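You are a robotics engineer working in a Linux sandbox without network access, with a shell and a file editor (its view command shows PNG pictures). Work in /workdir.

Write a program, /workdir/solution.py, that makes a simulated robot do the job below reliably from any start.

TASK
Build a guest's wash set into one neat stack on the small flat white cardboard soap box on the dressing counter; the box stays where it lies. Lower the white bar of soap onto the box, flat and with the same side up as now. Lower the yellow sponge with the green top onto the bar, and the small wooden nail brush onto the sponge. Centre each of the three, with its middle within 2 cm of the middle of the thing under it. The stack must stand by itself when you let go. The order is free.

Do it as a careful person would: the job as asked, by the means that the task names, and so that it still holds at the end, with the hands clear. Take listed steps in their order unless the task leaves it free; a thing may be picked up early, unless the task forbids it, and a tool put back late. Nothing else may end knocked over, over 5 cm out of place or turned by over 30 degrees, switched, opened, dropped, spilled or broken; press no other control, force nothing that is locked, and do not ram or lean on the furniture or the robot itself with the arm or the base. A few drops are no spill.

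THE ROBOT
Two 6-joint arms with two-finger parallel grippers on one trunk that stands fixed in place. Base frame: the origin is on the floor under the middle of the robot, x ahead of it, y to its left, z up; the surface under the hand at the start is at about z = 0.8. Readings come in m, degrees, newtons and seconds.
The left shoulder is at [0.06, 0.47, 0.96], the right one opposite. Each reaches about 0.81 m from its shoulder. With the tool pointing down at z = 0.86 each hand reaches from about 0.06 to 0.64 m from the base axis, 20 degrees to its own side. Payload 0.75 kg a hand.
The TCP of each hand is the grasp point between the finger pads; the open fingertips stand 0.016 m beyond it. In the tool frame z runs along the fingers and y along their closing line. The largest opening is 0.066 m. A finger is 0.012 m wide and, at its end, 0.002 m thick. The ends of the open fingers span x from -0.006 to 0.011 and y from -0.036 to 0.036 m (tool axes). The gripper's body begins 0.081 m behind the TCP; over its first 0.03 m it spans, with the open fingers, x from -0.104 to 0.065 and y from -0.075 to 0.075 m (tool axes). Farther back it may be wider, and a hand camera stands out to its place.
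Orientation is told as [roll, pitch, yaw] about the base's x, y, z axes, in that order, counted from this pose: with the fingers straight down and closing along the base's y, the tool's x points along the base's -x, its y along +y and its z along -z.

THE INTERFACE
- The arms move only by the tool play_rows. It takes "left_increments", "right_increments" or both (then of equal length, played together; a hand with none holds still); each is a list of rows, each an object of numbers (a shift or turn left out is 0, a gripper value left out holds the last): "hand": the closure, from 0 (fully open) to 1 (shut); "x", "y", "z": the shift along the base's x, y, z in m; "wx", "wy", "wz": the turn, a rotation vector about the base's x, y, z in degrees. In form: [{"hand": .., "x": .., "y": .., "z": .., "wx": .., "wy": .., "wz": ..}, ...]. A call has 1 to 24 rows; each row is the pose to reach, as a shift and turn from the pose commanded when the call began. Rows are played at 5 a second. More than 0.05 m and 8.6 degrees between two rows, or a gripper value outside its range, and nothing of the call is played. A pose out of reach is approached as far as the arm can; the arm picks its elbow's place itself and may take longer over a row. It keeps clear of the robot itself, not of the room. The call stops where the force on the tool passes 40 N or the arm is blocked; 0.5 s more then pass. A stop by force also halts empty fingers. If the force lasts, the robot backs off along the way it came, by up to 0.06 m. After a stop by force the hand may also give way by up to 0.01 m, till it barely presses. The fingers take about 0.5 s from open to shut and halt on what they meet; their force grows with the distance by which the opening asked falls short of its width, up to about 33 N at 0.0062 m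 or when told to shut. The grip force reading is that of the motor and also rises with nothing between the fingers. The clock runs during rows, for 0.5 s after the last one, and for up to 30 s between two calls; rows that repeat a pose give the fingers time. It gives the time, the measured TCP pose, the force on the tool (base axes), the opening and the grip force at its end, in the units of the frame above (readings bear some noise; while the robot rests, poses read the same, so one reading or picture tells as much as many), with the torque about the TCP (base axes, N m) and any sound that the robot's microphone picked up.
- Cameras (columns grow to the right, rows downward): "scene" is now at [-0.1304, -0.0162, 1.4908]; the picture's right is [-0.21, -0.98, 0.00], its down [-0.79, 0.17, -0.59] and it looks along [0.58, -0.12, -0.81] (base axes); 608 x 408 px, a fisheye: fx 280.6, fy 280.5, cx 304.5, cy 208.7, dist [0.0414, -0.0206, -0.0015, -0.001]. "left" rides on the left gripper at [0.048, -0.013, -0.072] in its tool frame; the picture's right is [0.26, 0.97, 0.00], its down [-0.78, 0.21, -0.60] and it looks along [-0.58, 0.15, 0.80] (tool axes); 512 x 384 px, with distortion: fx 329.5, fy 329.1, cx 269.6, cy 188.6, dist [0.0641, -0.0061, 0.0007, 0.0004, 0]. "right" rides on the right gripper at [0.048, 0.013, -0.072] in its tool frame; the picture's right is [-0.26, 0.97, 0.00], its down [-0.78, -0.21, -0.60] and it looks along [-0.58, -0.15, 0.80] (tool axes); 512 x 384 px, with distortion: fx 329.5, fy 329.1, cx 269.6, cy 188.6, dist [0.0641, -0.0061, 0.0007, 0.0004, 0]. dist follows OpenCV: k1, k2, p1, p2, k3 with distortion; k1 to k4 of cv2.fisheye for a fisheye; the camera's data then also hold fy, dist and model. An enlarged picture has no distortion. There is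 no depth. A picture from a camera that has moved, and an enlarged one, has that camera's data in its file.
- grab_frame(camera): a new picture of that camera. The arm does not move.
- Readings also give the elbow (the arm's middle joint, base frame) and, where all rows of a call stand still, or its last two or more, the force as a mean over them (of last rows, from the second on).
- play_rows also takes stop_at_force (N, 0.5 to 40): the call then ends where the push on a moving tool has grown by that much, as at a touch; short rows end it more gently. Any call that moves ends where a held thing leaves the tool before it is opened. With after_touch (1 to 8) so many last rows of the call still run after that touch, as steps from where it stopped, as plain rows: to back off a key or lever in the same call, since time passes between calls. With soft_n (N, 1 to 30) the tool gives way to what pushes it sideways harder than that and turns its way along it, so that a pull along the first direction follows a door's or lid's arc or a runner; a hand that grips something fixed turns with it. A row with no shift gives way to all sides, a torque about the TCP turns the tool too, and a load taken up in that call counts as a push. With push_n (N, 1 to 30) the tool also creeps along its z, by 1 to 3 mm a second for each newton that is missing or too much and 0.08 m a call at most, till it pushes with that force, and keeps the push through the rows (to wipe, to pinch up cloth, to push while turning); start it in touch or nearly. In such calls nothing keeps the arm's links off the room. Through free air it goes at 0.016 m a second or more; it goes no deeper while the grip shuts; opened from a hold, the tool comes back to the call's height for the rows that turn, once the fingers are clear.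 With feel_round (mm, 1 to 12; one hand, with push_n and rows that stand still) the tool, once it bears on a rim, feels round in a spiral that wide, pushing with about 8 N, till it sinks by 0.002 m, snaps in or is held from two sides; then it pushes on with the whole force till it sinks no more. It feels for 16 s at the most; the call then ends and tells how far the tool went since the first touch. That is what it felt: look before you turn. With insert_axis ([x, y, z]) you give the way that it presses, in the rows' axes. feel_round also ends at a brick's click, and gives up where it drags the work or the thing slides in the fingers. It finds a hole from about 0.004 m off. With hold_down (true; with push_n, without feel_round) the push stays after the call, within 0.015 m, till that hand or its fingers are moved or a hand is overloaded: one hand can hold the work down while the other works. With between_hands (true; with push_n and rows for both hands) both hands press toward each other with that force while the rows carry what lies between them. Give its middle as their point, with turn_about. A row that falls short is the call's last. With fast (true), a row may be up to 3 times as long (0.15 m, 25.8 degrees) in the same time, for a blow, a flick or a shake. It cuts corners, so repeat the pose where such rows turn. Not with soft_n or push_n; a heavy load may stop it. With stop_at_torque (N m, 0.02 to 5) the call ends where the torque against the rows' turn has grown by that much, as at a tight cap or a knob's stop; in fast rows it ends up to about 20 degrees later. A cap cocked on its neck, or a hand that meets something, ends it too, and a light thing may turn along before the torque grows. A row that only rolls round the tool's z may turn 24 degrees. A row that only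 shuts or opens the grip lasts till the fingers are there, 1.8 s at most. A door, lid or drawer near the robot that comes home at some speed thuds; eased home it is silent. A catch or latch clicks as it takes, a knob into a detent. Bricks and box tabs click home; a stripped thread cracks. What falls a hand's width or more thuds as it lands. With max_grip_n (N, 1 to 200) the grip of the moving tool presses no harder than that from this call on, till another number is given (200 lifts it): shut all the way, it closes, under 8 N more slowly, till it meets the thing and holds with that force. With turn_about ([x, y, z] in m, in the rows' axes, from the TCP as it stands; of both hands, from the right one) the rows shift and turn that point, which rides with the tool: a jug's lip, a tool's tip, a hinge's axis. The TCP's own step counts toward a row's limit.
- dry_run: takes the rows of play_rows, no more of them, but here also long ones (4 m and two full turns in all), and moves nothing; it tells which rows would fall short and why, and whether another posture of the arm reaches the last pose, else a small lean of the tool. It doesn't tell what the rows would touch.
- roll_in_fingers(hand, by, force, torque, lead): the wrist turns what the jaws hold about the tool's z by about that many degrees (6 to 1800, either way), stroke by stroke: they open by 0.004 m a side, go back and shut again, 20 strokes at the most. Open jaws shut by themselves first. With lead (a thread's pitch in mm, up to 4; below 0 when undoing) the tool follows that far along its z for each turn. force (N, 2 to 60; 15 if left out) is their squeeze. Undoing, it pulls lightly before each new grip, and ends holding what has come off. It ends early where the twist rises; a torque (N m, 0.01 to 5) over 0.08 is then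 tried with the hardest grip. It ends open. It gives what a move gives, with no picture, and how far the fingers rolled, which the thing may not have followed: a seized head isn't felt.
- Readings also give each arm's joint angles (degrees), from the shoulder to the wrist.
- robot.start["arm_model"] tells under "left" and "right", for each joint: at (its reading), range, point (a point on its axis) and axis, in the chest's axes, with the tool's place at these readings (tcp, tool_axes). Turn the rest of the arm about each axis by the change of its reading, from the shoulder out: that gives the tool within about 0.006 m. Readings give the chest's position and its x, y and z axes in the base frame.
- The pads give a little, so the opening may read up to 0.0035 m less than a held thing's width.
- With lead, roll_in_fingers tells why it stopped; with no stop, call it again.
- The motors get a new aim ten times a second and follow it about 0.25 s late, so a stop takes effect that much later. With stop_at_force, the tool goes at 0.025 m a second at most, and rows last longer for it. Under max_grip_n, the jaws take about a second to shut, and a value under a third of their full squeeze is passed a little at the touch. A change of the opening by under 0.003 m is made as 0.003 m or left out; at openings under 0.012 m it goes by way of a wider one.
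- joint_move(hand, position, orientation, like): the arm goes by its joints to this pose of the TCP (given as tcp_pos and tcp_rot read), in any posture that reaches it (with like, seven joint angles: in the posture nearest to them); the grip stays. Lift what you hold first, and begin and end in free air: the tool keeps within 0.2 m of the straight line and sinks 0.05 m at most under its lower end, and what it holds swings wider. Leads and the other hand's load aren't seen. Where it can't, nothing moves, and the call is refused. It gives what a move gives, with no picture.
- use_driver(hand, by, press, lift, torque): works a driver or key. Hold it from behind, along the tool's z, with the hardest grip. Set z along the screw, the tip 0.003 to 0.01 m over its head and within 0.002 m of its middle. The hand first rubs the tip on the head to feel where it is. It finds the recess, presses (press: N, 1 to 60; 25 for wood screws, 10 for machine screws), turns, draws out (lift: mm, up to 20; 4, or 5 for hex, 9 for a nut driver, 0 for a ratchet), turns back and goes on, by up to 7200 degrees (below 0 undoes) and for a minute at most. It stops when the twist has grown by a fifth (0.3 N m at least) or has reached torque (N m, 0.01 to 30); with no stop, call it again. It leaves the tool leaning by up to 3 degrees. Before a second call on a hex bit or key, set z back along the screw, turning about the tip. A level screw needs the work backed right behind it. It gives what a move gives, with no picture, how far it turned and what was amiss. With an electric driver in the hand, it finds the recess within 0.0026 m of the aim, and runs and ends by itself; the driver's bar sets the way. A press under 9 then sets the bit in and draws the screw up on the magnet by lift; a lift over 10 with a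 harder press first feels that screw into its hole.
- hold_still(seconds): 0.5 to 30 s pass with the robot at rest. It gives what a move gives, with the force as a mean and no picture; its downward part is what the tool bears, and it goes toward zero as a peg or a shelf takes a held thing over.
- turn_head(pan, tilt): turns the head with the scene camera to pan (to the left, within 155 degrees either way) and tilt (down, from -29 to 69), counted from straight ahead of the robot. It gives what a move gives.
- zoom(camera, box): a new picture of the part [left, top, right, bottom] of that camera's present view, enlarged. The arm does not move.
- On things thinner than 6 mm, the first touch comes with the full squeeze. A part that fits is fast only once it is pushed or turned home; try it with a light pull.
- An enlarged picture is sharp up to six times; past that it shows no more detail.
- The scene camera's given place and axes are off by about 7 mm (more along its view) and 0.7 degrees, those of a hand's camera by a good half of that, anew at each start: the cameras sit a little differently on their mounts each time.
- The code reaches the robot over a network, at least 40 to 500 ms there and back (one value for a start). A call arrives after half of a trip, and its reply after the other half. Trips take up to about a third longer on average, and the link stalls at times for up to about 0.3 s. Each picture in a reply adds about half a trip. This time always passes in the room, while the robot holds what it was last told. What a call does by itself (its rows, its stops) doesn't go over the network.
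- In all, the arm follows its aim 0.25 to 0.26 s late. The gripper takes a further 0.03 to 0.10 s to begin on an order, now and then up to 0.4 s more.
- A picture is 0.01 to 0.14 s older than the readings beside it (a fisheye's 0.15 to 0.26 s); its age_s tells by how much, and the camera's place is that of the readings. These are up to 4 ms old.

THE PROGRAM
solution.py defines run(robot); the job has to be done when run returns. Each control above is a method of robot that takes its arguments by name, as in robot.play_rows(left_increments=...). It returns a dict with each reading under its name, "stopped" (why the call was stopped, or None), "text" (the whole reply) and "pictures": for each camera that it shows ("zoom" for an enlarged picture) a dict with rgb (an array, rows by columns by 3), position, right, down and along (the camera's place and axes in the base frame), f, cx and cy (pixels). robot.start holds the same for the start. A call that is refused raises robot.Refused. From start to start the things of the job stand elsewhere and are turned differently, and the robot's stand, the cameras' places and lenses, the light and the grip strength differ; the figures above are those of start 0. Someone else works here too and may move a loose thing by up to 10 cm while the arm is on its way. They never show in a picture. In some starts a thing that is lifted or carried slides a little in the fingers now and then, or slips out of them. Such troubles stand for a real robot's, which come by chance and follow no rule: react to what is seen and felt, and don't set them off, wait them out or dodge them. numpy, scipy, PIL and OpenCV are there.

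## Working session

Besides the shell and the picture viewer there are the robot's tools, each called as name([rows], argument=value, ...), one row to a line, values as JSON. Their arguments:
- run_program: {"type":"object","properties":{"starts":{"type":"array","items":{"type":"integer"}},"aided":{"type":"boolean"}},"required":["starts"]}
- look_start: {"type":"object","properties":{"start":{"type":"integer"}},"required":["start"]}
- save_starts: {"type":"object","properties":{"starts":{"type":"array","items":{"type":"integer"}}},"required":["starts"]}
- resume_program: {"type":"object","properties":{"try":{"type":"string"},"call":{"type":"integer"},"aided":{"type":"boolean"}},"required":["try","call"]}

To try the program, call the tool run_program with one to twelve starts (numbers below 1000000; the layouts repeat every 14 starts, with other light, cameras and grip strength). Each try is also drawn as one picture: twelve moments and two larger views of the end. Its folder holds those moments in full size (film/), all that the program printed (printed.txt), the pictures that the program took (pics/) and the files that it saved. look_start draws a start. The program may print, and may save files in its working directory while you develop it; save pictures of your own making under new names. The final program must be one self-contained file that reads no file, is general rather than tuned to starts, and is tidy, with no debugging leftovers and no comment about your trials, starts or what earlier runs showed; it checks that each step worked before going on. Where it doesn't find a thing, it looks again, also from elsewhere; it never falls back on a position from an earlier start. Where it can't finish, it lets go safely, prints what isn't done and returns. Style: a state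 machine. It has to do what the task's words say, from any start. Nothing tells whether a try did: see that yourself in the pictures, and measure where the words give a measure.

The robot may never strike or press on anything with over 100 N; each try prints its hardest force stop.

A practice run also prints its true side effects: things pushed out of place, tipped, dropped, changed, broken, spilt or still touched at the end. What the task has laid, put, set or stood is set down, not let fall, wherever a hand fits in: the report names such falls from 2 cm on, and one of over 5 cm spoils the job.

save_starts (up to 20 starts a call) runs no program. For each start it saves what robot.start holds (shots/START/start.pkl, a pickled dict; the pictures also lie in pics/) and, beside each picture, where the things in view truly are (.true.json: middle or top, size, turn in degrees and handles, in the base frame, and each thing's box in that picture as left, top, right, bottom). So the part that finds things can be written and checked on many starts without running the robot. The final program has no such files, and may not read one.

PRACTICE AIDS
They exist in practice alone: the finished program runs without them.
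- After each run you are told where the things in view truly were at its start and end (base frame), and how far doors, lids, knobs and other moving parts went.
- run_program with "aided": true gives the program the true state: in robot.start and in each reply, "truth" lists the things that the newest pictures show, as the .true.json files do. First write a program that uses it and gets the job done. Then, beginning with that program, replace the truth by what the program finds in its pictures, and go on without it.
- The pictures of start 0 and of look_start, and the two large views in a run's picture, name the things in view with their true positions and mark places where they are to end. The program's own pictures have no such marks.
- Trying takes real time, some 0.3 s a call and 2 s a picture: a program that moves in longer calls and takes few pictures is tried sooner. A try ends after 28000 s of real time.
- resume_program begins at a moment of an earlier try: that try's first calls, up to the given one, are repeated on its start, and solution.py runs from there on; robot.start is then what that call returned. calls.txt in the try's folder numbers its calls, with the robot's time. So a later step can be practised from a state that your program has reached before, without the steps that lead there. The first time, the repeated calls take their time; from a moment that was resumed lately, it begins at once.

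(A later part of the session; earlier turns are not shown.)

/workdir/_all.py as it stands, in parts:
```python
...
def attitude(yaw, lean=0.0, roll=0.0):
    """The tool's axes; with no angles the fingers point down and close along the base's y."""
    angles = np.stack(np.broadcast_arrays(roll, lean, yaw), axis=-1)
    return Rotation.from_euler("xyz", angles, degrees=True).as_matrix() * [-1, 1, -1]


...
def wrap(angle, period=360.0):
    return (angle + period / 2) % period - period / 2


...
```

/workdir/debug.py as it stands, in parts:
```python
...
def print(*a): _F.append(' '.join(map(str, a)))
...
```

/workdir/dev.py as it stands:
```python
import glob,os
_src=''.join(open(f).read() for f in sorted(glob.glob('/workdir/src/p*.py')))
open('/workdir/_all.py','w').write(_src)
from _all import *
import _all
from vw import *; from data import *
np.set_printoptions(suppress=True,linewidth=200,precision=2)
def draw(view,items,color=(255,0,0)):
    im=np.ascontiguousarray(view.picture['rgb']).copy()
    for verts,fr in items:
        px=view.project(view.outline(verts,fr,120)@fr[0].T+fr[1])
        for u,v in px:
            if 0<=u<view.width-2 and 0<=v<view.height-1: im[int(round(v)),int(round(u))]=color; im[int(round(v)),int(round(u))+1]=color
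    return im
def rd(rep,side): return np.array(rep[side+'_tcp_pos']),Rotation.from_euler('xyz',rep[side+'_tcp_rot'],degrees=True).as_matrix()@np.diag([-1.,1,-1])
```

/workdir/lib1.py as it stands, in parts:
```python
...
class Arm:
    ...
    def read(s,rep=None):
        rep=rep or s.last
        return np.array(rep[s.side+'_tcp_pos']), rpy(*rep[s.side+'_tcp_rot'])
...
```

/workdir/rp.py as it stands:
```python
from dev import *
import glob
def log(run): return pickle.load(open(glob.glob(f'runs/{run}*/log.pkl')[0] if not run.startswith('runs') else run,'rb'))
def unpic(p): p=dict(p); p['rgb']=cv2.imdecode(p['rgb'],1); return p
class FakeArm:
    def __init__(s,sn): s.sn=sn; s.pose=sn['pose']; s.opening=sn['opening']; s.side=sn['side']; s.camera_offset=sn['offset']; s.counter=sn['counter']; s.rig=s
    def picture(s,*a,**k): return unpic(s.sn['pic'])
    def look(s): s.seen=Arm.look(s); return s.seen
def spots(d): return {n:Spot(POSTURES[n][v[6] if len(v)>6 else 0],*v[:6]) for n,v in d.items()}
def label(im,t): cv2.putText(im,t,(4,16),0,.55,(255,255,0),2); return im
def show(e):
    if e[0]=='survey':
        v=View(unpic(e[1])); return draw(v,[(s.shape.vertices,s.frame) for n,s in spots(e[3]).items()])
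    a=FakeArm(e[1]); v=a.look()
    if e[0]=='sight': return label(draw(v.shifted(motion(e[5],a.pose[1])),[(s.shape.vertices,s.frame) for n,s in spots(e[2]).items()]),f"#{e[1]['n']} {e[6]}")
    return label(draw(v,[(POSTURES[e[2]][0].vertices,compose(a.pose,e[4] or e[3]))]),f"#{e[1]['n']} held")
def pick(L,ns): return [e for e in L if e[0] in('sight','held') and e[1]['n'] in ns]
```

```bash
cd /workdir && cat > t_sp.py <<'E'
from rp import *
import sys,re
for f in sorted(sum([glob.glob(f'runs/{p}*/log.txt') for p in sys.argv[1:]],[])):
    txt=open(f).read().split('\n'); L=log(f[:-4]+'.pkl'); C={e[1]:e for e in L if e[0]=='call'}
    mv=None
    for i,l in enumerate(txt):
        if l.startswith(' MOVE'): mv=l.split()
        if l.startswith(' GRASP #') and mv[1].startswith('sponge'):
            n=int(l.split()[1][1:]); side=mv[2]; e=C[n]; R=e[4]; T=e[6]['sponge']
            ax=attitude(*R[side+'_tcp_rot'][::-1]); 
            ws=[round(C[k][4][side+'_gripper_width']*1e3,1) for k in range(n+1,n+9) if k in C and C[k][2]=='play_rows']
            fs=[C[k][4][side+'_grip_force'] for k in range(n+1,n+9) if k in C and C[k][2]=='play_rows']
            T1=C[n+2][6]['sponge']
            d=(T1[0]-T[0])@ax*1e3
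            rest=[]
            for m in txt[i+1:i+14]:
                if m.startswith((' MOVE',' RELEASE',' RECOVER')): break
                if m.startswith('   hand') : rest.append(' '.join(m.split()[1:2]+m.split()[3:-2]))
                elif m.startswith('   overlap') or not m.startswith(' '): rest.append(m.strip()[:34])
            print(f[5:8],f[14:-8],side[0],mv[3],mv[4],'#%d'%n,'w',ws[0],ws[-1],'F',fs[0],fs[-1],'close',d.round(0),round(wrap(T1[1]-T[1],180)),T1[2],'|',' ; '.join(rest))
E
python t_sp.py 024 025 028
```

```text
024 40 l 45 13 #118 w 39.2 35.9 F 2.7 3.2 close [0. 0. 0.] -1 +0 | grasp [-0.8 1.3 -1.5] yaw 0 tilt +1 ; overlap 0.93 ; carry [ 3.5 -3.2 4.5] yaw 4 tilt +6
024 41 l -45 13 #176 w 39.4 36.0 F 2.8 3.0 close [0. 0. 0.] 1 +0 | grasp [-1.8 0.5 0.2] yaw 3 tilt +3 ; overlap 0.94 ; carry [ 4.1 -0.6 2.1] yaw 4 tilt +2
024 41 l -45 13 #437 w 36.5 31.0 F 2.7 2.5 close [1. 1. 0.] -2 +4 | grasp [-1.5 1.7 10.4] yaw -7 tilt +15 ; carry [-3.1 3.5 12.3] yaw -8 tilt +16
024 41 l -45 13 #721 w 38.9 36.0 F 2.7 3.0 close [-1.  1. -0.] 2 +0 | grasp [-2. 1. 1.4] yaw 1 tilt +5 ; overlap 0.93 ; carry [ 0.2 -1.3 0.5] yaw 3 tilt +6
024 41 l -45 13 #899 w 39.4 36.2 F 2.4 3.3 close [-1. -2. -0.] 1 +4 | grasp [-2.3 -1.1 4.4] yaw 1 tilt +6 ; carry [-2.8 -1.5 5.4] yaw 1 tilt +3
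024 41 l -45 13 #975 w 38.6 38.6 F 2.6 2.5 close [-1.  1. -0.] 2 +0 | grasp [-1. 1.2 0.2] yaw 2 tilt +3 ; overlap 0.96 ; carry [ 7.4 -9.5 8.3] yaw 3 tilt +6
024 42 l 45 13 #129 w 35.9 22.4 F 2.4 2.5 close [0. 0. 0.] -2 +0 | grasp [0.6 1. 6.8] yaw 1 tilt +9 ; overlap 0.42 ; CARRY: the sponge has swung in the
024 42 l 45 13 #213 w 39.0 39.0 F 2.9 2.3 close [0. 0. 0.] -2 +0 | grasp [-1.3 -0.1 0.5] yaw -2 tilt +1 ; overlap 0.95 ; carry [ 3.5 -6.7 6. ] yaw 3 tilt +3
024 43 l -45 13 #184 w 37.8 37.8 F 2.1 3.0 close [-1.  1. -0.] 1 +0 | grasp [-1.1 0.5 1. ] yaw 1 tilt +3 ; overlap 0.96 ; carry [ 0. 5.9 -2.5] yaw 1 tilt +2
024 44 l -45 13 #233 w 40.6 37.5 F 2.6 3.0 close [-1.  1. -0.] 1 +0 | grasp [-2.5 0.3 0.5] yaw -2 tilt +4 ; overlap 0.96 ; carry [-7.3 -2.3 0.1] yaw 2 tilt +2
024 45 l 45 13 #170 w 38.7 35.0 F 2.6 3.0 close [-1. -1. -0.] 0 +0 | grasp [-1.5 -0.3 -1.7] yaw 0 tilt +3 ; carry [ 1.1 0.7 -5.8] yaw 0 tilt +3
024 45 l -45 13 #239 w 36.6 36.6 F 3.0 3.2 close [0. 0. 0.] 3 +1 | grasp [-0.9 1.2 0.5] yaw 2 tilt +2 ; overlap 0.96 ; carry [ 3.9 8. -13.3] yaw 3 tilt +1
024 45 r 45 13 #582 w 34.1 0.9 F 2.2 0.0 close [2. 0. 0.] 2 +0 | grasp [-1.8 -0.4 9.8] yaw 4 tilt +12 ; CARRY: a move was stopped: stopped
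024 45 l -45 13 #640 w 29.5 26.4 F 2.7 2.1 close [ 5. -2.  2.] -5 +0 | grasp [ 2.3 -2.1 7.1] yaw -2 tilt +8 ; overlap 0.86 ; carry [ 8.8 4.7 -5.6] yaw -1 tilt +12
024 46 l 45 13 #130 w 37.4 37.4 F 3.0 2.8 close [0. 0. 0.] -2 +0 | grasp [ 0.5 0.3 -1.3] yaw 2 tilt +2 ; overlap 0.97 ; carry [ 2. 0.7 -8.3] yaw -1 tilt +5
024 47 l 45 13 #173 w 33.7 25.4 F 2.1 2.7 close [1. 3. 0.] -5 +0 | grasp [1.8 1.8 5.6] yaw 0 tilt +8 ; carry [-5.4 2.4 11.9] yaw -1 tilt +20
024 47 l -45 13 #240 w 39.3 36.6 F 2.0 3.1 close [1. 1. 0.] 3 +0 | grasp [-0.8 -0.7 0.5] yaw 4 tilt +2 ; overlap 0.95 ; carry [-0.7 -1.9 1.5] yaw 5 tilt +2
025 48 l 45 13 #226 w 38.0 38.0 F 2.8 2.7 close [0. 0. 0.] -1 +0 | grasp [-1. 1.9 -1. ] yaw -1 tilt +1 ; overlap 0.97 ; carry [-1.5 -2.1 -1. ] yaw 1 tilt +2
025 49 l 45 13 #122 w 38.9 37.8 F 2.3 2.6 close [0. 0. 0.] -1 +0 | grasp [0.5 0. 1.3] yaw 1 tilt +4 ; overlap 0.95 ; carry [ 0.7 -2. 5.9] yaw -1 tilt +3
025 50 l 45 13 #187 w 39.0 0.0 F 2.3 0.1 close [-1. -1. -0.] -1 +0 | grasp [-0.5 -1.5 1.8] yaw -2 tilt +2 ; CARRY: a move was stopped: stopped
025 50 l 45 13 #292 w 25.7 66.0 F 3.1 0.0 close [ 6. -1.  1.] 0 +0 | GRASP: the fingers do not close on
025 50 l -45 13 #336 w 39.3 36.0 F 1.8 2.5 close [0. 0. 0.] 2 +0 | grasp [-2.8 0.8 1.2] yaw 3 tilt +2 ; overlap 0.93 ; carry [-1.9 -3.6 3.1] yaw 5 tilt +4
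025 51 l 45 13 #197 w 37.4 37.2 F 2.6 2.5 close [-1. -2. -0.] -1 +0 | grasp [-1.9 -2.2 1.6] yaw -2 tilt +2 ; overlap 0.96 ; carry [ 2.9 -3.5 1.2] yaw 0 tilt +2
025 52 l 45 13 #189 w 37.4 37.4 F 2.8 3.3 close [0. 0. 0.] -1 +1 | grasp [-0.8 2.2 1.1] yaw -2 tilt +2 ; overlap 0.96 ; carry [-1.2 3. -0.7] yaw -3 tilt +1
025 53 l 45 13 #245 w 39.2 39.2 F 2.8 1.9 close [-1. -1. -0.] -3 +0 | grasp [-0.3 -1.1 0.1] yaw -3 tilt +1 ; overlap 0.97 ; carry [ 2.8 -1.7 -1.1] yaw -2 tilt +1
025 54 l 45 13 #126 w 38.1 37.8 F 2.0 2.5 close [ 1. -1.  0.] -3 +0 | grasp [-0. -1. 1.] yaw -4 tilt +1 ; overlap 0.97 ; carry [ 5.4 -5.4 5.2] yaw 1 tilt +4
025 55 l -45 13 #215 w 38.9 35.7 F 2.0 3.1 close [0. 0. 0.] -1 +1 | GRASP: the sponge slides in the fi
025 55 l -45 13 #283 w 37.7 32.4 F 2.9 3.2 close [-1.  1. -0.] 2 +0 | grasp [-3.2 1.3 5.2] yaw 3 tilt +9 ; overlap 0.84 ; carry [-4.9 -1.8 13.5] yaw 6 tilt +21
028 60 l 45 13 #129 w 38.6 35.5 F 2.1 2.9 close [0. 0. 0.] 0 +0 | GRASP: the sponge slides in the fi
028 60 l 45 13 #199 w 38.4 38.4 F 3.0 2.0 close [0. 0. 0.] -1 +0 | grasp [ 0. -0.9 0.1] yaw 0 tilt +2 ; overlap 0.96 ; carry [ 1.5 -1. -8.1] yaw 0 tilt +2
028 67 l 45 13 #181 w 33.4 27.7 F 3.2 2.5 close [ 1. -1.  0.] -5 +0 | GRASP: the sponge slides in the fi
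028 67 l 45 13 #250 w 33.4 18.9 F 2.4 2.2 close [1. 1. 0.] -4 +0 | grasp [ 1.3 -0.6 7.7] yaw -1 tilt +11 ; overlap 0.44 ; CARRY: the sponge has swung in the
028 67 l 45 18 #326 w 40.5 37.4 F 2.5 3.1 close [-0. -1.  0.] -3 +0 | grasp [-1.8 -1.8 0.8] yaw 0 tilt +2 ; overlap 0.96 ; carry [ 1.7 -2.1 0.1] yaw -1 tilt +2
028 74 l 45 13 #127 w 37.2 33.8 F 2.7 2.4 close [0. 0. 0.] 0 +0 | GRASP: the sponge slides in the fi
028 74 l 45 13 #209 w 37.6 32.4 F 2.1 3.4 close [1. 2. 0.] 2 +0 | grasp [-2.5 1.3 7.4] yaw 3 tilt +14 ; overlap 0.68 ; CARRY: the sponge has swung in the
028 74 l -45 13 #289 w 38.2 38.2 F 2.6 2.3 close [-1.  0. -1.] 2 +0 | grasp [-1.1 0.6 0.4] yaw 3 tilt +3 ; overlap 0.96 ; carry [-1.6 0.8 3.5] yaw 2 tilt +1
028 87 l 45 13 #275 w 36.0 32.8 F 2.4 2.9 close [0. 0. 0.] 0 +0 | grasp [-0.4 0. 5.5] yaw 3 tilt +8 ; CARRY: the left hand fell short
028 87 l -45 13 #352 w 38.0 34.8 F 2.6 3.1 close [-1.  1. -0.] -1 +1 | grasp [-1.7 0.4 2.5] yaw 1 tilt +3 ; overlap 0.92 ; carry [0.5 5.7 0.1] yaw -2 tilt +4
```

```bash
cd /workdir && cat mkx.sh; for i in 5 6 7 8 9 10 11 12; do echo "--- exp$i $(wc -l < exp$i.py)"; grep -n -i -E "sponge|corner" exp$i.py | cut -c1-200 | head -8; done; cat runs/00[2-6]*/printed.txt | cut -c1-200 | head -80
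```

```text
#!/bin/bash
# usage: mkx.sh expN.py 'extra python'
cd /workdir; cat src/p*.py debug.py > solution.py; echo "$2" >> solution.py; cat $1 >> solution.py; python -c "import solution"
--- exp5 61
4:    move = min(job.planner.ways('sponge', job.things, job.pile), key=lambda w: w[0])[1]
6:    group = {'sponge': move.source}
18:        print(f'  @ {tag} post{m} roll {r:.1f} yaw {y:.1f} conf {s.sure} true {_T["sponge"][0]*1e3}')
42:        z = _T['sponge'][0][2] - (arm.pose[1][2] - start[1][2]); arm.look(); _LOG.append(('pic', _snap(arm)))
46:        print(f'  @@ depth {depth} force {force} width {w} {arm.opening} slid {z*1e3-816:.0f} down {(arm.pose[1]-start[1])*1e3} true {_T["sponge"][0]*1e3}')
49:        s0 = arm.pose; c0 = _T['sponge'][0].copy(); out = []
54:            out.append(f"{(arm.pose[1][2] - s0[1][2])*1e3:.0f}:{(_T['sponge'][0][2]-c0[2])*1e3:.0f}")
55:        print('  @@ open', arm.opening, 'rise', *out, 'moved', (_T['sponge'][0] - c0) * 1e3)
--- exp6 56
4:    move = min(job.planner.ways('sponge', job.things, job.pile), key=lambda w: w[0])[1]
7:    group = {'sponge': move.source}
19:        print(f'  @ {tag} post{m} roll {r:.1f} yaw {y:.1f} conf {s.sure} true {_T["sponge"][0]*1e3}')
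42:        s0 = arm.pose; c0 = _T['sponge'][0].copy(); print('  @@ TRIAL', k, state(s), arm.opening)
50:            print(f"  @@ {m} r{r:.1f} y{y:.1f} sponge {(_T['sponge'][0]-c0)@F*1e3} {_T['sponge'][2]} w {arm.opening} g {arm.rig.readings[arm.side+'_grip_force']}")
51:        if _T['sponge'][0][2] > 0.818:
54:                print(f"  @@ + {state(s)[0]} sponge {(_T['sponge'][0]-c0)@F*1e3} {_T['sponge'][2]}")
55:            if _T['sponge'][0][2] > 0.818: return
--- exp7 72
4:    move = min(job.planner.ways('sponge', job.things, job.pile), key=lambda w: w[0])[1]
7:    group = {'sponge': move.source}
19:        print(f'  @ {tag} post{m} roll {r:.1f} yaw {y:.1f} conf {s.sure} true {_T["sponge"][0]*1e3}')
42:    def hooked(): return _T['sponge'][0][2] > 0.8185
53:        arm.rise(0.012); z = _T['sponge'][0][2] - (arm.pose[1][2] - start[1][2]); down(start[1][2])
55:        arm.set_opening(FULL_OPENING); c0 = _T['sponge'][0].copy(); s0 = arm.pose; out = []
59:            arm.creep(s0, 0.008, stuck=risen < 0.002); out.append(f"{state(s)[0][2]:.0f}:{(_T['sponge'][0][2]-c0[2])*1e3:.0f}")
60:        print(f"  @@ q{q} at{m} r{r:.1f} w {w} {w2} g{g} slid {z*1e3-816:.0f}", *out[-5:], (_T['sponge'][0] - c0) @ F * 1e3, 'HOOK' if hooked() else '')
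--- exp8 78
4:    move = min(job.planner.ways('sponge', job.things, job.pile), key=lambda w: w[0])[1]
7:    group = {'sponge': move.source}
19:        print(f'  @ {tag} post{m} roll {r:.1f} yaw {y:.1f} conf {s.sure} true {_T["sponge"][0]*1e3}')
57:    def hooked(): return _T['sponge'][0][2] > 0.8185
68:        if home is None: home = _T['sponge'][0].copy()
69:        arm.rise(0.012); z = _T['sponge'][0][2] - (arm.pose[1][2] - start[1][2]); down((start[0], start[1] + (home - _T['sponge'][0]) * [1, 1, 0]), start[1][2])
70:        arm.set_opening(FULL_OPENING); c0 = _T['sponge'][0].copy(); s0 = arm.pose
72:        print(f"  @@ q{q} kind {kind} at{m} r{r:.1f} w {w} hand {(arm.pose[1] - s0[1]) @ F * 1e3} sponge", (_T['sponge'][0] - c0) @ F * 1e3, 'HOOK' if hooked() else '')
--- exp9 43
5:    spot = job.things['sponge']; group = {'sponge': spot}
6:    obstacles = job.obstacles('sponge')
7:    def grip_pose(corner, lean, d, tips=0.007):
8:        sx, sy = corner; F = spot.frame[0]
12:    def cost(corner, lean):
13:        axes, p = grip_pose(corner, lean, 0.027)
19:        corner = min(product((1, -1), repeat=2), key=lambda c: cost(c, lean))
20:        goal = grip_pose(corner, lean, d)
--- exp10 9
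--- exp11 45
5:    off = job.things['sponge'].point - _T['sponge'][0]; home = job.things['sponge']
11:        c, y, _ = _T['sponge']; spot = job.things['sponge'] = Spot(c[0] + off[0], c[1] + off[1], COUNTER_Z, y)
12:        GRIPS['sponge'] = []
16:            GRIPS['sponge'].append(Grip(45 * sign, lean, tuple(p[:2]), tips, FULL_OPENING, 4, (0.005, 0.06), 0))
17:        costs, flips = job.planner.best_holds('sponge', [spot], obstacles_of(job.things, 'sponge'))
18:        i = 2 * int(np.argmin(costs[::2, 0] + rng.random(2))); grip = GRIPS['sponge'][i // 2]
19:        src = spot.moved(0, 0, flips[i, 0]); job.move = Move('sponge', 'left', grip, src, replace(home, yaw=src.yaw)); job.aimed = None; job.held = None
23:            H = turn(UP * angles_of(arm.pose[0])[0]); c0, y0, _ = _T['sponge']; p0 = arm.pose; goal = compose(src.frame, grip.frame)
--- exp12 39
9:            grip = replace(base, lean=lean, offset=(dx, 0)) if name != 'sponge' else base
32:            for h in (0.13, 0.095, 0.07) if name != 'sponge' else (0.17, 0.14):
clock: 1.2
left_tcp_pos: [0.3336, 0.253, 1.0757]
left_tcp_rot: [0.4, 0.4, -0.1]
left_ft_force: [1.3, 0.6, 0.5]
left_moment: [0.12, 0.15, 0.01]
left_gripper_width: 0.0659
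left_grip_force: 0.1
left_joint angles: [38.5, -1.5, 0.0, 88.8, 0.0, 93.3, 38.3]
left_elbow: [0.1, 0.438, 1.261]
right_tcp_pos: [0.283, -0.0648, 1.0442]
right_tcp_rot: [-0.6, 0.3, 0.1]
right_ft_force: [-2.0, -3.0, -4.0]
right_moment: [0.34, -0.07, 0.01]
right_gripper_width: 0.0659
right_grip_force: 0.0
right_joint angles: [61.2, 21.7, 0.0, 63.2, 0.0, 95.9, 61.1]
right_elbow: [0.14, -0.3248, 1.217]
chest position: [0.0, 0.0001, 0.96]
chest axes: [[1.0, 0.0, 0.0], [0.0, 1.0, 0.0], [0.0, 0.0, 1.0]]
head pan, tilt: [5.0, 48.0]
[]
 left t 3.0 cmd [0.3  0.42 1.08] err mm [ 4.7 -0.8  0.3] rot err [-0.1  0.3 -0.2] F [12.9, -4.4, 4.9] w 0.0659 None []
clock: 3.0
left_tcp_pos: [0.3047, 0.4192, 1.0803]
left_tcp_rot: [-0.1, 0.3, -0.2]
left_ft_force: [12.9, -4.4, 4.9]
left_moment: [0.03, -0.44, 0.07]
left_gripper_width: 0.0659
left_grip_force: 0.3
left_joint angles: [11.6, -20.4, 0.0, 106.9, 0.2, 93.8, 11.4]
left_elbow: [0.012, 0.4799, 1.2619]
right_tcp_pos: [0.283, -0.0648, 1.0443]
right_tcp_rot: [-0.6, 0.3, 0.1]
right_ft_force: [-1.9, -4.0, -2.5]
right_moment: [0.27, -0.07, 0.0]
right_gripper_width: 0.0659
right_grip_force: 0.1
right_joint angles: [61.2, 21.7, 0.0, 63.1, 0.0, 95.9, 61.1]
right_elbow: [0.14, -0.3248, 1.217]
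left joints allow a turn about the tool's z of: [180.0, -160.0]
chest position: [0.0, 0.0001, 0.96]
chest axes: [[1.0, 0.0, 0.0], [0.0, 1.0, 0.0], [0.0, 0.0, 1.0]]
head pan, tilt: [5.0, 48.0]
 right t 5.6 cmd [ 0.3  -0.42  1.08] err mm [5.9 0.6 6. ] rot err [ 0.7  0.5 -0.1] F [12.1, 3.4, 5.6] w 0.0659 None []
taken
2.44 times; it has an f, cx and cy of its own
{'position': array([-0.1231,  0.0073,  1.4988]), 'right': array([ 0.0875, -0.9962,  0.    ]), 'down': array([-0.7401, -0.065 , -0.6694]), 'along': array([ 0.6668,  0.0585, -0.7429]), 'f': 685.5, 'cx':
 right t 10.0 cmd [ 0.25 -0.1   1.12] err mm [ 0.7 -0.2  6.4] rot err [ 0.5 -0.3  0. ] F [-8.7, -17.0, -13.0] w 0.0659 None []
 right t 12.3 cmd [ 0.25 -0.1   1.12] err mm [0.2 4.4 2.8] rot err [ 1.1 -0.8 -1.1] F [-21.1, -18.7, -18.7] w 0.0659 None []
 right t 14.1 cmd [ 0.25 -0.1   1.12] err mm [0.4 4.6 2.9] rot err [ 1.1 -0.9 -1.2] F [-17.2, -16.2, -15.2] w 0.0 None []
 right t 18.2 cmd [ 0.25 -0.1   1.12] err mm [-1.5 -1.8  3.8] rot err [-1.2 -0.5 -0.3] F [-1.9, -14.3, -9.4] w 0.0659 None []
 right t 21.3 cmd [ 0.25 -0.1   1.12] err mm [-1.1  3.3  0.6] rot err [ 0.1 -0.2  0.4] F [0.2, 11.0, 7.5] w 0.0659 None []
 right t 24.9 cmd [ 0.25 -0.1   1.12] err mm [-1.5 -0.3  2.9] rot err [-0.4  1.6  0.4] F [-2.6, -11.6, -7.6] w 0.0659 None []
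 left t 3.0 cmd [0.3  0.42 1.08] err mm [ 4.5 -0.9  0.6] rot err [-0.2  0.4 -0.1] F [12.8, -4.3, 4.8] w 0.0659 None []
 right t 5.1 cmd [ 0.25 -0.05  1.08] err mm [ 1.1  3.7 -1. ] rot err [ 0.8 -1.9 -2.4] F [0.0, 0.1, -1.0] w 0.0659 stopped in row 8 (right hand): the force on the tool passed its limit at 40 N (the rea
 right t 6.8 cmd [ 0.25 -0.05  1.08] err mm [0.7 7.6 3.4] rot err [45.7 -4.9 44.9] F [8.8, 12.2, 6.2] w 0.0659 stopped in row 5 (right hand): the force on the tool passed its limit at 40 N (the readin
 right t 8.0 cmd [ 0.3  -0.1   1.05] err mm [-39.5  54.4  24.7] rot err [ -2.7  35.7 -12.5] F [-6.8, -3.9, -9.8] w 0.0659 None []
 right t 9.6 cmd [ 0.3  -0.1   1.05] err mm [-39.6  54.4  24.6] rot err [ -2.8  35.6 -12.5] F [-7.6, -5.5, -11.6] w 0.0659 None []
 right t 11.5 cmd [ 0.3  -0.1   1.05] err mm [-39.7  54.5  24.5] rot err [ -2.8  35.7 -12.4] F [2.9, 7.8, -2.6] w 0.0562 None []
 right t 13.3 cmd [ 0.3  -0.1   1.05] err mm [-39.9  54.4  24.5] rot err [ -2.8  35.7 -12.4] F [0.3, 6.7, -3.9] w 0.046 None []
 right t 15.2 cmd [ 0.3  -0.1   1.05] err mm [-40.   54.4  24.4] rot err [ -2.8  35.7 -12.4] F [0.8, 6.1, -4.2] w 0.0359 None []
 right t 16.9 cmd [ 0.3  -0.1   1.05] err mm [-40.3  54.3  24.8] rot err [ -2.8  35.8 -12.4] F [-15.2, -13.5, -15.7] w 0.0261 None []
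 right t 18.8 cmd [ 0.3  -0.1   1.05] err mm [-40.3  54.4  24.8] rot err [ -2.8  35.8 -12.4] F [1.7, 6.7, -2.9] w 0.0 None []
 right t 20.8 cmd [ 0.3  -0.1   1.05] err mm [-40.3  54.3  24.7] rot err [ -2.9  35.9 -12.4] F [-2.1, 3.5, -4.8] w 0.0659 None []
 right t 21.9 cmd [0.344 0.008 1.   ] err mm [-83.3 -50.1  77.7] rot err [ -1.7  35.6 -12.6] F [8.5, 11.8, 6.3] w 0.0659 stopped in row 2 (right hand): the force on the tool passed its limit at 40 N (
 right t 23.4 cmd [0.344 0.008 0.94 ] err mm [-83.9 -50.9  66.4] rot err [ -3.2  36.5 -13. ] F [18.4, 24.3, 4.8] w 0.0659 None []
 right t 24.6 cmd [0.344 0.008 0.9  ] err mm [-83.4 -50.4  69.3] rot err [ -2.7  36.1 -12.8] F [14.1, 18.3, 2.5] w 0.0659 None []
 right t 25.9 cmd [0.344 0.008 0.88 ] err mm [-85.  -52.4  68.9] rot err [ -2.7  36.1 -12.8] F [13.5, 19.1, 2.6] w 0.0659 None []
 right t 27.2 cmd [0.344 0.008 0.865] err mm [-85.5 -52.9  72.4] rot err [ -2.4  36.  -12.7] F [12.1, 14.6, 1.7] w 0.0659 None []
fine right t 28.2 cmd [0.344 0.008 0.88 ] err mm [-85.5 -54.6  65.1] rot err [ -3.1  36.2 -12.7] F [-4.1, -5.0, -7.8] w 0.0659 None []
fine right t 29.2 cmd [0.344 0.01  0.88 ] err mm [-85.  -55.4  67.6] rot err [ -2.9  36.  -12.7] F [0.0, -0.8, -5.5] w 0.0659 None []
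fine right t 30.2 cmd [0.344 0.012 0.88 ] err mm [-85.3 -56.4  69.5] rot err [ -2.8  35.9 -12.8] F [-5.3, -7.3, -5.6] w 0.0659 None []
fine right t 31.2 cmd [0.344 0.014 0.88 ] err mm [-84.9 -56.5  72.2] rot err [ -2.4  35.7 -12.7] F [-8.2, -11.6, -6.4] w 0.0659 None []
fine right t 32.1 cmd [0.344 0.016 0.88 ] err mm [-84.4 -56.6  76.6] rot err [ -2.   35.5 -12.6] F [-11.2, -15.2, -6.5] w 0.0659 None []
fine right t 33.1 cmd [0.344 0.014 0.88 ] err mm [-84.5 -54.4  76.8] rot err [ -2.   35.5 -12.6] F [-0.6, -1.0, 0.1] w 0.0659 None []
fine right t 34.1 cmd [0.344 0.012 0.88 ] err mm [-85.  -53.   75.9] rot err [ -2.2  35.6 -12.6] F [9.6, 13.0, 4.2] w 0.0659 None []
fine right t 35.0 cmd [0.344 0.01  0.88 ] err mm [-85.8 -52.3  73.3] rot err [ -2.5  35.9 -12.6] F [8.2, 12.8, 1.0] w 0.0659 None []
fine right t 36.0 cmd [0.344 0.008 0.88 ] err mm [-86.2 -52.   71. ] rot err [ -2.8  36.1 -12.6] F [13.7, 19.3, 1.6] w 0.0659 None []
fine right t 37.0 cmd [0.344 0.006 0.88 ] err mm [-85.8 -51.   69.9] rot err [ -2.8  36.2 -12.6] F [13.6, 19.6, 1.1] w 0.0659 None []
fine right t 38.0 cmd [0.344 0.004 0.88 ] err mm [-86.7 -52.2  67.5] rot err [ -3.1  36.4 -12.7] F [15.4, 21.1, 0.8] w 0.0659 None []
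```

```bash
cd /workdir && cat exp11.py; grep -l "@@" runs/*/log.txt runs/*/printed.txt 2>/dev/null; for f in $(grep -l "GRIPS\['sponge'\] = \[\]" runs/*/solution.py); do d=$(dirname $f); echo == $d; grep -h "@@" $d/log.txt $d/printed.txt 2>/dev/null | cut -c1-200 | head -40; done
```

```text
def _exp(robot):
    job = Job(robot); job.prepare(); job.survey()
    arm = job.arm = job.arms['left']
    off = job.things['sponge'].point - _T['sponge'][0]; home = job.things['sponge']
    job.pile = {'box': job.things['box']}
    rng = np.random.default_rng(int(abs(off[0]) * 1e6))
    V = VARIANTS * 2
    for k in rng.permutation(len(V)):
        lean, depth, tips, mode = V[k]
        c, y, _ = _T['sponge']; spot = job.things['sponge'] = Spot(c[0] + off[0], c[1] + off[1], COUNTER_Z, y)
        GRIPS['sponge'] = []
        for sign in (1, -1):
            axes = attitude(45 * sign, lean)
            p = np.array([0.048, 0.033 * sign, 0]) - depth * np.array([1, sign, 0]) / np.sqrt(2) - axes @ [0.0085, 0, FINGERTIP]
            GRIPS['sponge'].append(Grip(45 * sign, lean, tuple(p[:2]), tips, FULL_OPENING, 4, (0.005, 0.06), 0))
        costs, flips = job.planner.best_holds('sponge', [spot], obstacles_of(job.things, 'sponge'))
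        i = 2 * int(np.argmin(costs[::2, 0] + rng.random(2))); grip = GRIPS['sponge'][i // 2]
        src = spot.moved(0, 0, flips[i, 0]); job.move = Move('sponge', 'left', grip, src, replace(home, yaw=src.yaw)); job.aimed = None; job.held = None
        out = f'@ {V[k]} yaw {angles_of(compose(src.frame, grip.frame)[0])[0]:.0f}'
        try:
            job.approach()
            H = turn(UP * angles_of(arm.pose[0])[0]); c0, y0, _ = _T['sponge']; p0 = arm.pose; goal = compose(src.frame, grip.frame)
            job.held = compose(inverse(job.sighting.true(arm.pose)), src.frame)
            def rel():
                d = ((_T['sponge'][0] - arm.pose[1]) @ arm.pose[0] - (c0 - p0[1]) @ p0[0]) @ p0[0].T @ H * 1e3
                return f" | {d[0]:.0f},{d[1]:.0f},{d[2]:.0f} y{wrap(_T['sponge'][1] - y0 - angles_of(arm.pose[0])[0] + angles_of(p0[0])[0], 180):.0f} {_T['sponge'][2]} w{arm.opening * 1e3:.0f} f{job.rig.readings['left_grip_force']:.0f}"
            for m in mode:
                if m > 1: arm.set_opening(0.0, m)
                else: arm.set_opening(m, 200)
            out += rel(); arm.rise(0.03); arm.look(); _LOG.append(('pic', _snap(arm), 'sponge', job.held, 'x'))
            c = arm.command; arm.glide((turn(UP * 25) @ c[0], c[1] + [-0.03, 0.02, 0.01]), 0.025); arm.glide(raised(job.release_pose(), 0.04), 0.025); arm.rig.call('hold_still', seconds=6)
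            out += rel(); job.lower(); c1 = _T['sponge'][0].copy(); arm.let_go(FULL_OPENING)
            d = (_T['sponge'][0] - c1) @ H * 1e3; out += f' | rel {d[0]:.0f},{d[1]:.0f}'
            s = job.sighting
            if False:
                arm.rise(0.008); arm.creep(arm.pose, -0.008); lag = arm.pose[1][2] - arm.command[1][2]
                for _ in range(14):
                    arm.creep(arm.pose, -0.003)
                    if arm.pose[1][2] - arm.command[1][2] - lag > 0.012: break
                t = s.true(arm.pose); out += f" touch {min((t[1] + t[0] @ [x, y, FINGERTIP])[2] for x in (-0.0014, 0.0085) for y in (-0.034, 0.034)) * 1e3 - 800:.1f} tz {s.error[2] * 1e3:.1f} F{job.rig.readings['left_ft_force'][2]:.0f}"
        except Trouble as t:
            out += ' !! ' + str(t)[:70]; arm.set_opening(FULL_OPENING)
        arm.rise(0.04); print(' ' + out)
_run = _exp
runs/010_start3/log.txt
runs/010_start5/log.txt
runs/010_start6/log.txt
runs/011_start3/log.txt
runs/011_start5/log.txt
runs/012_start3/log.txt
runs/012_start5/log.txt
runs/012_start6/log.txt
runs/012_start7/log.txt
runs/013_start3/log.txt
runs/013_start5/log.txt
runs/013_start6/log.txt
runs/013_start7/log.txt
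runs/014_start5/log.txt
runs/014_start6/log.txt
== runs/018_start31
== runs/018_start34
== runs/018_start36
== runs/018_start39
== runs/019_start35
== runs/019_start36
== runs/019_start39
```

```bash
cd /workdir && grep -h "^VARIANTS" runs/018_start31/solution.py runs/019_start35/solution.py; grep -h "^ @" runs/018*/log.txt runs/019*/log.txt | sort | sed 's/ | rel.*//' | cut -c4-120 | awk 'NR%1==0' | head -120
```

```text
VARIANTS=[(12,.027,.008,4),(0,.025,.008,4),(-8,.023,.008,4),(12,.027,.008,.036),(0,.025,.008,.036),(22,.028,.008,4),(12,.027,.016,4),(0,.025,.016,.036)]
VARIANTS=[(13,.027,.014,(4,)),(13,.027,.014,(8,)),(13,.027,.014,(14,)),(13,.027,.014,(.036,6)),(13,.027,.008,(8,)),(13,.027,.008,(14,)),(13,.027,.014,(.026,)),(20,.028,.012,(8,))]
(-8, 0.023, 0.008, 4) yaw -121 | 0,-2,1 y-2 +1 w46 | -1,-1,-1 y-3 +3 w41
(-8, 0.023, 0.008, 4) yaw -131 | -0,3,3 y-2 +2 w39 | -1,2,-3 y-1 +5 w36
(-8, 0.023, 0.008, 4) yaw -134 | 1,-0,2 y-2 +1 w46 | 0,-1,-9 y-1 +15 w38
(-8, 0.023, 0.008, 4) yaw -138 | -0,-1,1 y-2 +1 w46 | 0,-1,-2 y-3 +2 w42
(-8, 0.023, 0.008, 4) yaw -145 | -1,-1,4 y-5 +2 w39 | -2,-2,-4 y-3 +8 w33 !! a move was stopped: stopped in row 8 (le
(-8, 0.023, 0.008, 4) yaw -145 | 0,-0,1 y-2 +1 w39 | -1,-1,-4 y-2 +5 w36
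(-8, 0.023, 0.008, 4) yaw -152 | 1,1,3 y-2 +1 w40 | -0,0,-3 y-2 +4 w35
(-8, 0.023, 0.008, 4) yaw -46 | 1,1,2 y1 +0 w38 | 0,2,-1 y-0 +2 w35
(0, 0.025, 0.008, 0.036) yaw -129 | 1,-2,1 y-4 +1 w35 | 0,-2,-6 y-1 +11 w35
(0, 0.025, 0.008, 0.036) yaw -132 | 0,-0,1 y-3 +1 w37 | -1,-1,-4 y0 +7 w37
(0, 0.025, 0.008, 0.036) yaw -135 | -0,-0,1 y-1 +0 w37 | -1,0,-3 y-1 +4 w37
(0, 0.025, 0.008, 0.036) yaw -141 | 1,-1,1 y-2 +0 w37 | 0,-1,-1 y-2 +2 w37
(0, 0.025, 0.008, 0.036) yaw -149 | 0,-0,0 y-2 +0 w37 | -1,0,-1 y-3 +2 w37
(0, 0.025, 0.008, 0.036) yaw -42 | -0,1,1 y1 +1 w37 | 1,0,-2 y-1 +5 w37
(0, 0.025, 0.008, 0.036) yaw -46 | 0,0,0 y2 +0 w37 | 1,1,-2 y2 +4 w37
(0, 0.025, 0.008, 0.036) yaw 152 !! a move was stopped: stopped in row 3 (left hand): the held thing left 
(0, 0.025, 0.008, 4) yaw -109 | -0,1,2 y-2 +0 w41 | -2,0,-2 y1 +5 w38
(0, 0.025, 0.008, 4) yaw -119 | -0,-0,3 y-5 +1 w44 | -1,1,-5 y-3 +10 w40
(0, 0.025, 0.008, 4) yaw -131 | 0,-2,2 y-3 +1 w44 | -0,-2,-6 y-1 +11 w37
(0, 0.025, 0.008, 4) yaw -132 | 0,3,2 y-6 +1 w32 | -1,2,0 y-5 +2 w32
(0, 0.025, 0.008, 4) yaw -136 | -0,2,4 y-9 +1 w35 | -1,2,1 y-8 +3 w30
(0, 0.025, 0.008, 4) yaw -139 | -1,1,2 y-6 +2 w32 | -2,1,1 y-6 +3 w32
(0, 0.025, 0.008, 4) yaw -141 | -1,-2,1 y-3 +1 w36 | -2,-1,-1 y-3 +1 w36
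(0, 0.025, 0.008, 4) yaw 151 | -2,-2,3 y-2 +0 w37 | -3,-2,1 y-1 +1 w37
(0, 0.025, 0.016, 0.036) yaw -126 !! a move was stopped: stopped in row 1 (left hand): the held thing left 
(0, 0.025, 0.016, 0.036) yaw -134 | 0,1,2 y-1 +0 w37 | -1,0,-1 y-0 +2 w37
(0, 0.025, 0.016, 0.036) yaw -137 | 1,1,3 y-0 +0 w37 | -0,1,-1 y-0 +2 w37
(0, 0.025, 0.016, 0.036) yaw -139 !! a move was stopped: stopped in row 3 (left hand): the held thing left 
(0, 0.025, 0.016, 0.036) yaw -149 | 0,-0,1 y-1 +0 w37 | 2,-1,-16 y-0 +20 w36 !! a move was stopped: stopped in row 2 
(0, 0.025, 0.016, 0.036) yaw -152 | 1,-2,1 y-2 +0 w37 | -0,-1,-0 y-1 +1 w37
(0, 0.025, 0.016, 0.036) yaw 154 | 1,-0,2 y1 +0 w35 | 1,0,-4 y2 +6 w35
(0, 0.025, 0.016, 0.036) yaw 161 !! a move was stopped: stopped in row 3 (left hand): the held thing left 
(12, 0.027, 0.008, 0.036) yaw -135 | -0,-0,1 y-3 +0 w37 | -3,-1,-14 y-4 +21 w37 !! a move was stopped: stopped in row
(12, 0.027, 0.008, 0.036) yaw -135 | 1,-1,0 y-1 +1 w37 | 1,-0,-0 y-1 +2 w37
(12, 0.027, 0.008, 0.036) yaw -141 | -1,-1,1 y-4 +0 w37 | -0,-1,-1 y-4 +2 w37 !! a move was stopped: stopped in row 8
(12, 0.027, 0.008, 0.036) yaw -141 | 1,-0,0 y-1 +1 w37 | 1,-1,-1 y-1 +2 w37
(12, 0.027, 0.008, 0.036) yaw -154 | 1,-1,2 y-1 +0 w37 !! a move was stopped: stopped in row 5 (left hand): the held 
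(12, 0.027, 0.008, 0.036) yaw -49 | 1,0,0 y2 +1 w37 | 2,-0,-1 y2 +3 w37
(12, 0.027, 0.008, 0.036) yaw 144 !! a move was stopped: stopped in row 1 (left hand): the held thing left 
(12, 0.027, 0.008, 0.036) yaw 153 !! a move was stopped: stopped in row 1 (left hand): the held thing left 
(12, 0.027, 0.008, 4) yaw -135 | -1,2,2 y-1 +0 w43 | -1,2,-3 y-3 +3 w37
(12, 0.027, 0.008, 4) yaw -146 | -3,-1,2 y-10 +0 w31 | -7,-1,-1 y-2 +4 w22
(12, 0.027, 0.008, 4) yaw -150 | 0,1,3 y-2 +0 w40 | -3,1,-11 y-0 +20 w26
(12, 0.027, 0.008, 4) yaw -42 | -0,-0,2 y2 +1 w38 | 0,-0,-1 y2 +3 w38
(12, 0.027, 0.008, 4) yaw -43 | -5,1,1 y-3 +0 w35 | -4,0,-12 y-0 +18 w24
(12, 0.027, 0.008, 4) yaw -44 | -2,-2,2 y-2 +0 w34 | -1,-2,-17 y2 +26 w25
(12, 0.027, 0.008, 4) yaw -46 | 0,-1,0 y1 +1 w41 | 0,-0,-1 y2 +2 w41
(12, 0.027, 0.008, 4) yaw 154 | -5,-0,4 y-5 +0 w30 | -6,1,-1 y-2 +6 w23
(12, 0.027, 0.016, 4) yaw -143 | 1,-2,0 y-1 +0 w38 | 0,-3,-3 y1 +4 w38
(12, 0.027, 0.016, 4) yaw -148 | -1,-1,2 y-6 +0 w35 | -1,-2,0 y-6 +1 w35
(12, 0.027, 0.016, 4) yaw -152 | 2,-2,2 y-1 +0 w38 | 1,-2,-2 y-0 +4 w38
(12, 0.027, 0.016, 4) yaw -44 | 1,1,1 y3 +0 w38 | 1,0,-1 y2 +2 w38
(12, 0.027, 0.016, 4) yaw -45 | -0,-1,1 y3 +0 w37 | -0,-1,-4 y3 +5 w38
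(12, 0.027, 0.016, 4) yaw -46 | -1,0,1 y2 +1 w38 | -1,0,-1 y2 +2 w38
(12, 0.027, 0.016, 4) yaw 145 | -1,-1,1 y0 +1 w38 | -1,-0,-2 y-1 +2 w38
(12, 0.027, 0.016, 4) yaw 155 | 1,-0,2 y1 +1 w38 | 6,2,-13 y3 +20 w38
(13, 0.027, 0.008, (14,)) yaw -142 | -3,4,1 y-4 +2 w9 f13 | -4,2,0 y-2 +3 w8 f13
(13, 0.027, 0.008, (14,)) yaw -143 | -4,2,1 y-4 +2 w8 f15 | -4,2,0 y-4 +3 w8 f14
(13, 0.027, 0.008, (14,)) yaw -154 | 2,-1,2 y4 +2 w15 f12 | 1,-1,1 y5 +2 w15 f12
(13, 0.027, 0.008, (14,)) yaw -50 | -6,-0,1 y0 +2 w9 f14 | -6,-1,-1 y1 +5 w9 f14
(13, 0.027, 0.008, (14,)) yaw 46 | 2,-1,2 y3 +2 w15 f12 | 3,0,-0 y2 +3 w15 f12
(13, 0.027, 0.008, (14,)) yaw 48 | -3,-0,4 y2 +3 w12 f11 | -3,4,7 y-3 +3 w7 f17
(13, 0.027, 0.008, (8,)) yaw -137 | -5,0,3 y-3 +1 w15 f5 | -5,1,2 y-3 +3 w15 f5
(13, 0.027, 0.008, (8,)) yaw -137 | -5,2,0 y-2 +2 w13 f6 | -5,2,-2 y-2 +4 w13 f7
(13, 0.027, 0.008, (8,)) yaw -139 | -5,-2,1 y-3 +1 w14 f5 | -6,-2,0 y-3 +3 w15 f5
(13, 0.027, 0.008, (8,)) yaw -143 | -3,2,1 y-2 +1 w13 f6 | -5,2,-1 y-1 +3 w13 f7
(13, 0.027, 0.008, (8,)) yaw 47 | -5,-0,4 y1 +0 w14 f5 | -5,0,3 y-3 +0 w14 f5
(13, 0.027, 0.008, (8,)) yaw 48 | -0,1,2 y-0 +0 w27 f5 | -0,2,-3 y0 +7 w25 f5
(13, 0.027, 0.014, (0.026,)) yaw -141 | -0,1,1 y-3 +0 w28 f4 | -1,1,0 y-2 +1 w28 f4
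(13, 0.027, 0.014, (0.026,)) yaw -155 | 1,-1,1 y-4 +0 w28 f5 | 0,-2,-1 y-4 +2 w27 f5
(13, 0.027, 0.014, (0.026,)) yaw -155 | 2,-1,2 y-2 +0 w28 f5 | 2,-2,-1 y-2 +2 w27 f5
(13, 0.027, 0.014, (0.026,)) yaw -51 | 2,1,1 y2 +0 w27 f5 | 3,2,-2 y3 +1 w27 f5
(13, 0.027, 0.014, (0.026,)) yaw 48 | 3,1,2 y4 +0 w24 f6 | 2,0,-1 y-1 +2 w25 f5
(13, 0.027, 0.014, (0.026,)) yaw 49 !! a move was stopped: stopped in row 4 (left hand): the held thing left 
(13, 0.027, 0.014, (0.036, 6)) yaw -135 | 1,-0,0 y-1 +0 w32 f4 | 0,-0,-0 y-1 +1 w31 f4
(13, 0.027, 0.014, (0.036, 6)) yaw -152 | 1,-2,1 y-4 +0 w33 f3 | 3,-2,-14 y-0 +22 w29 f3
(13, 0.027, 0.014, (0.036, 6)) yaw -153 | 0,-3,1 y-4 +0 w31 f4 | 0,-2,-1 y-4 +2 w30 f4
(13, 0.027, 0.014, (0.036, 6)) yaw -50 | 2,1,1 y2 +1 w34 f3 | 2,-0,-2 y-0 +2 w33 f4
(13, 0.027, 0.014, (0.036, 6)) yaw 46 | -1,2,0 y0 +0 w32 f4 | -0,2,-1 y-1 +1 w32 f4
(13, 0.027, 0.014, (0.036, 6)) yaw 48 | 0,2,0 y-0 +1 w30 f4 | 1,2,-8 y2 +13 w29 f4
(13, 0.027, 0.014, (14,)) yaw -147 | 3,-2,1 y-1 +0 w15 f13 | 3,-1,-2 y1 +3 w15 f12
(13, 0.027, 0.014, (14,)) yaw -155 | 1,-1,3 y6 +3 w14 f13 | 1,-0,-3 y4 +5 w14 f12
(13, 0.027, 0.014, (14,)) yaw -50 | 3,1,3 y-1 +2 w15 f11 | 3,2,-2 y-2 +4 w14 f13
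(13, 0.027, 0.014, (14,)) yaw -50 | 5,1,4 y-3 +1 w16 f12 | 5,1,1 y-3 +2 w15 f12
(13, 0.027, 0.014, (14,)) yaw 46 | 2,-0,2 y3 +1 w16 f11 | 3,0,-0 y3 +3 w15 f12
(13, 0.027, 0.014, (14,)) yaw 47 | 4,1,2 y4 +2 w16 f11 | 4,1,0 y4 +2 w15 f12
(13, 0.027, 0.014, (4,)) yaw -154 | -0,-2,1 y-0 +0 w38 f2 | -1,-3,-1 y1 +2 w38 f3
(13, 0.027, 0.014, (4,)) yaw -157 | 1,0,1 y0 +0 w39 f2 | 1,-0,-1 y1 +2 w36 f3
(13, 0.027, 0.014, (4,)) yaw -49 | -0,-0,3 y-2 +0 w40 f2 | 1,0,1 y2 +2 w37 f3
(13, 0.027, 0.014, (4,)) yaw -49 | 1,0,2 y1 +0 w39 f2 | 2,0,-1 y2 +1 w36 f3
(13, 0.027, 0.014, (4,)) yaw 45 | -1,0,1 y1 +0 w39 f2 | -1,1,-2 y1 +3 w36 f3
(13, 0.027, 0.014, (4,)) yaw 45 | 1,-1,2 y-1 +0 w38 f3 | 1,-1,-1 y1 +4 w38 f3
(13, 0.027, 0.014, (8,)) yaw -135 | 2,-2,2 y-2 +1 w27 f5 | 2,-1,-1 y-3 +2 w26 f5
(13, 0.027, 0.014, (8,)) yaw -143 | -3,2,1 y-2 +1 w13 f6 | -5,1,-1 y-1 +3 w13 f7
(13, 0.027, 0.014, (8,)) yaw -155 | 2,-2,3 y-3 +0 w26 f5 | 2,-2,-0 y-2 +1 w26 f5
(13, 0.027, 0.014, (8,)) yaw -48 | 3,0,2 y-2 +2 w23 f6 | 4,1,-2 y4 +5 w20 f6
(13, 0.027, 0.014, (8,)) yaw 46 | 1,1,2 y-1 +1 w27 f4 | 2,1,-1 y-1 +1 w25 f5
(13, 0.027, 0.014, (8,)) yaw 48 | 1,-0,2 y-1 +1 w26 f5 | 1,0,-0 y-2 +2 w25 f5
(20, 0.028, 0.012, (8,)) yaw -135 | 1,-2,1 y-4 +1 w28 f5 | 2,-3,-13 y-4 +28 w22 f5
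(20, 0.028, 0.012, (8,)) yaw -143 | 2,0,0 y5 +1 w26 f6 | 1,-0,-0 y4 +2 w22 f6
(20, 0.028, 0.012, (8,)) yaw -145 | 2,1,1 y5 +0 w24 f6 | -0,0,-6 y0 +13 w21 f6
(20, 0.028, 0.012, (8,)) yaw -153 | 0,-1,1 y3 +1 w27 f6 | 0,-2,-0 y-3 +1 w26 f5
(20, 0.028, 0.012, (8,)) yaw 45 | 3,-2,2 y-3 +1 w27 f5 | 3,-1,-1 y-3 +3 w25 f5
(20, 0.028, 0.012, (8,)) yaw 47 | 2,-2,3 y3 +0 w27 f5 | 3,-1,-0 y-2 +5 w27 f5
(22, 0.028, 0.008, 4) yaw -108 | -0,-1,3 y-5 +0 w38 | -1,-1,0 y-3 +3 w38
(22, 0.028, 0.008, 4) yaw -131 | -0,-1,2 y-3 +1 w40 !! the left hand fell short
(22, 0.028, 0.008, 4) yaw -136 | -1,-0,2 y-1 +0 w38 | -1,-0,-1 y-0 +4 w38
(22, 0.028, 0.008, 4) yaw -136 | 2,-2,2 y-3 +0 w39 | 1,-1,0 y-3 +1 w39
(22, 0.028, 0.008, 4) yaw -138 | 0,-1,3 y-2 +1 w42 !! the left hand fell short
(22, 0.028, 0.008, 4) yaw -139 | -0,-2,1 y-1 +0 w39 | -3,-1,-14 y4 +24 w27
(22, 0.028, 0.008, 4) yaw -147 | 0,-0,2 y-1 +0 w40 | -1,-0,-0 y-0 +2 w36
(22, 0.028, 0.008, 4) yaw -48 | 1,-0,5 y3 +1 w38 | 2,-1,3 y3 +0 w38
```

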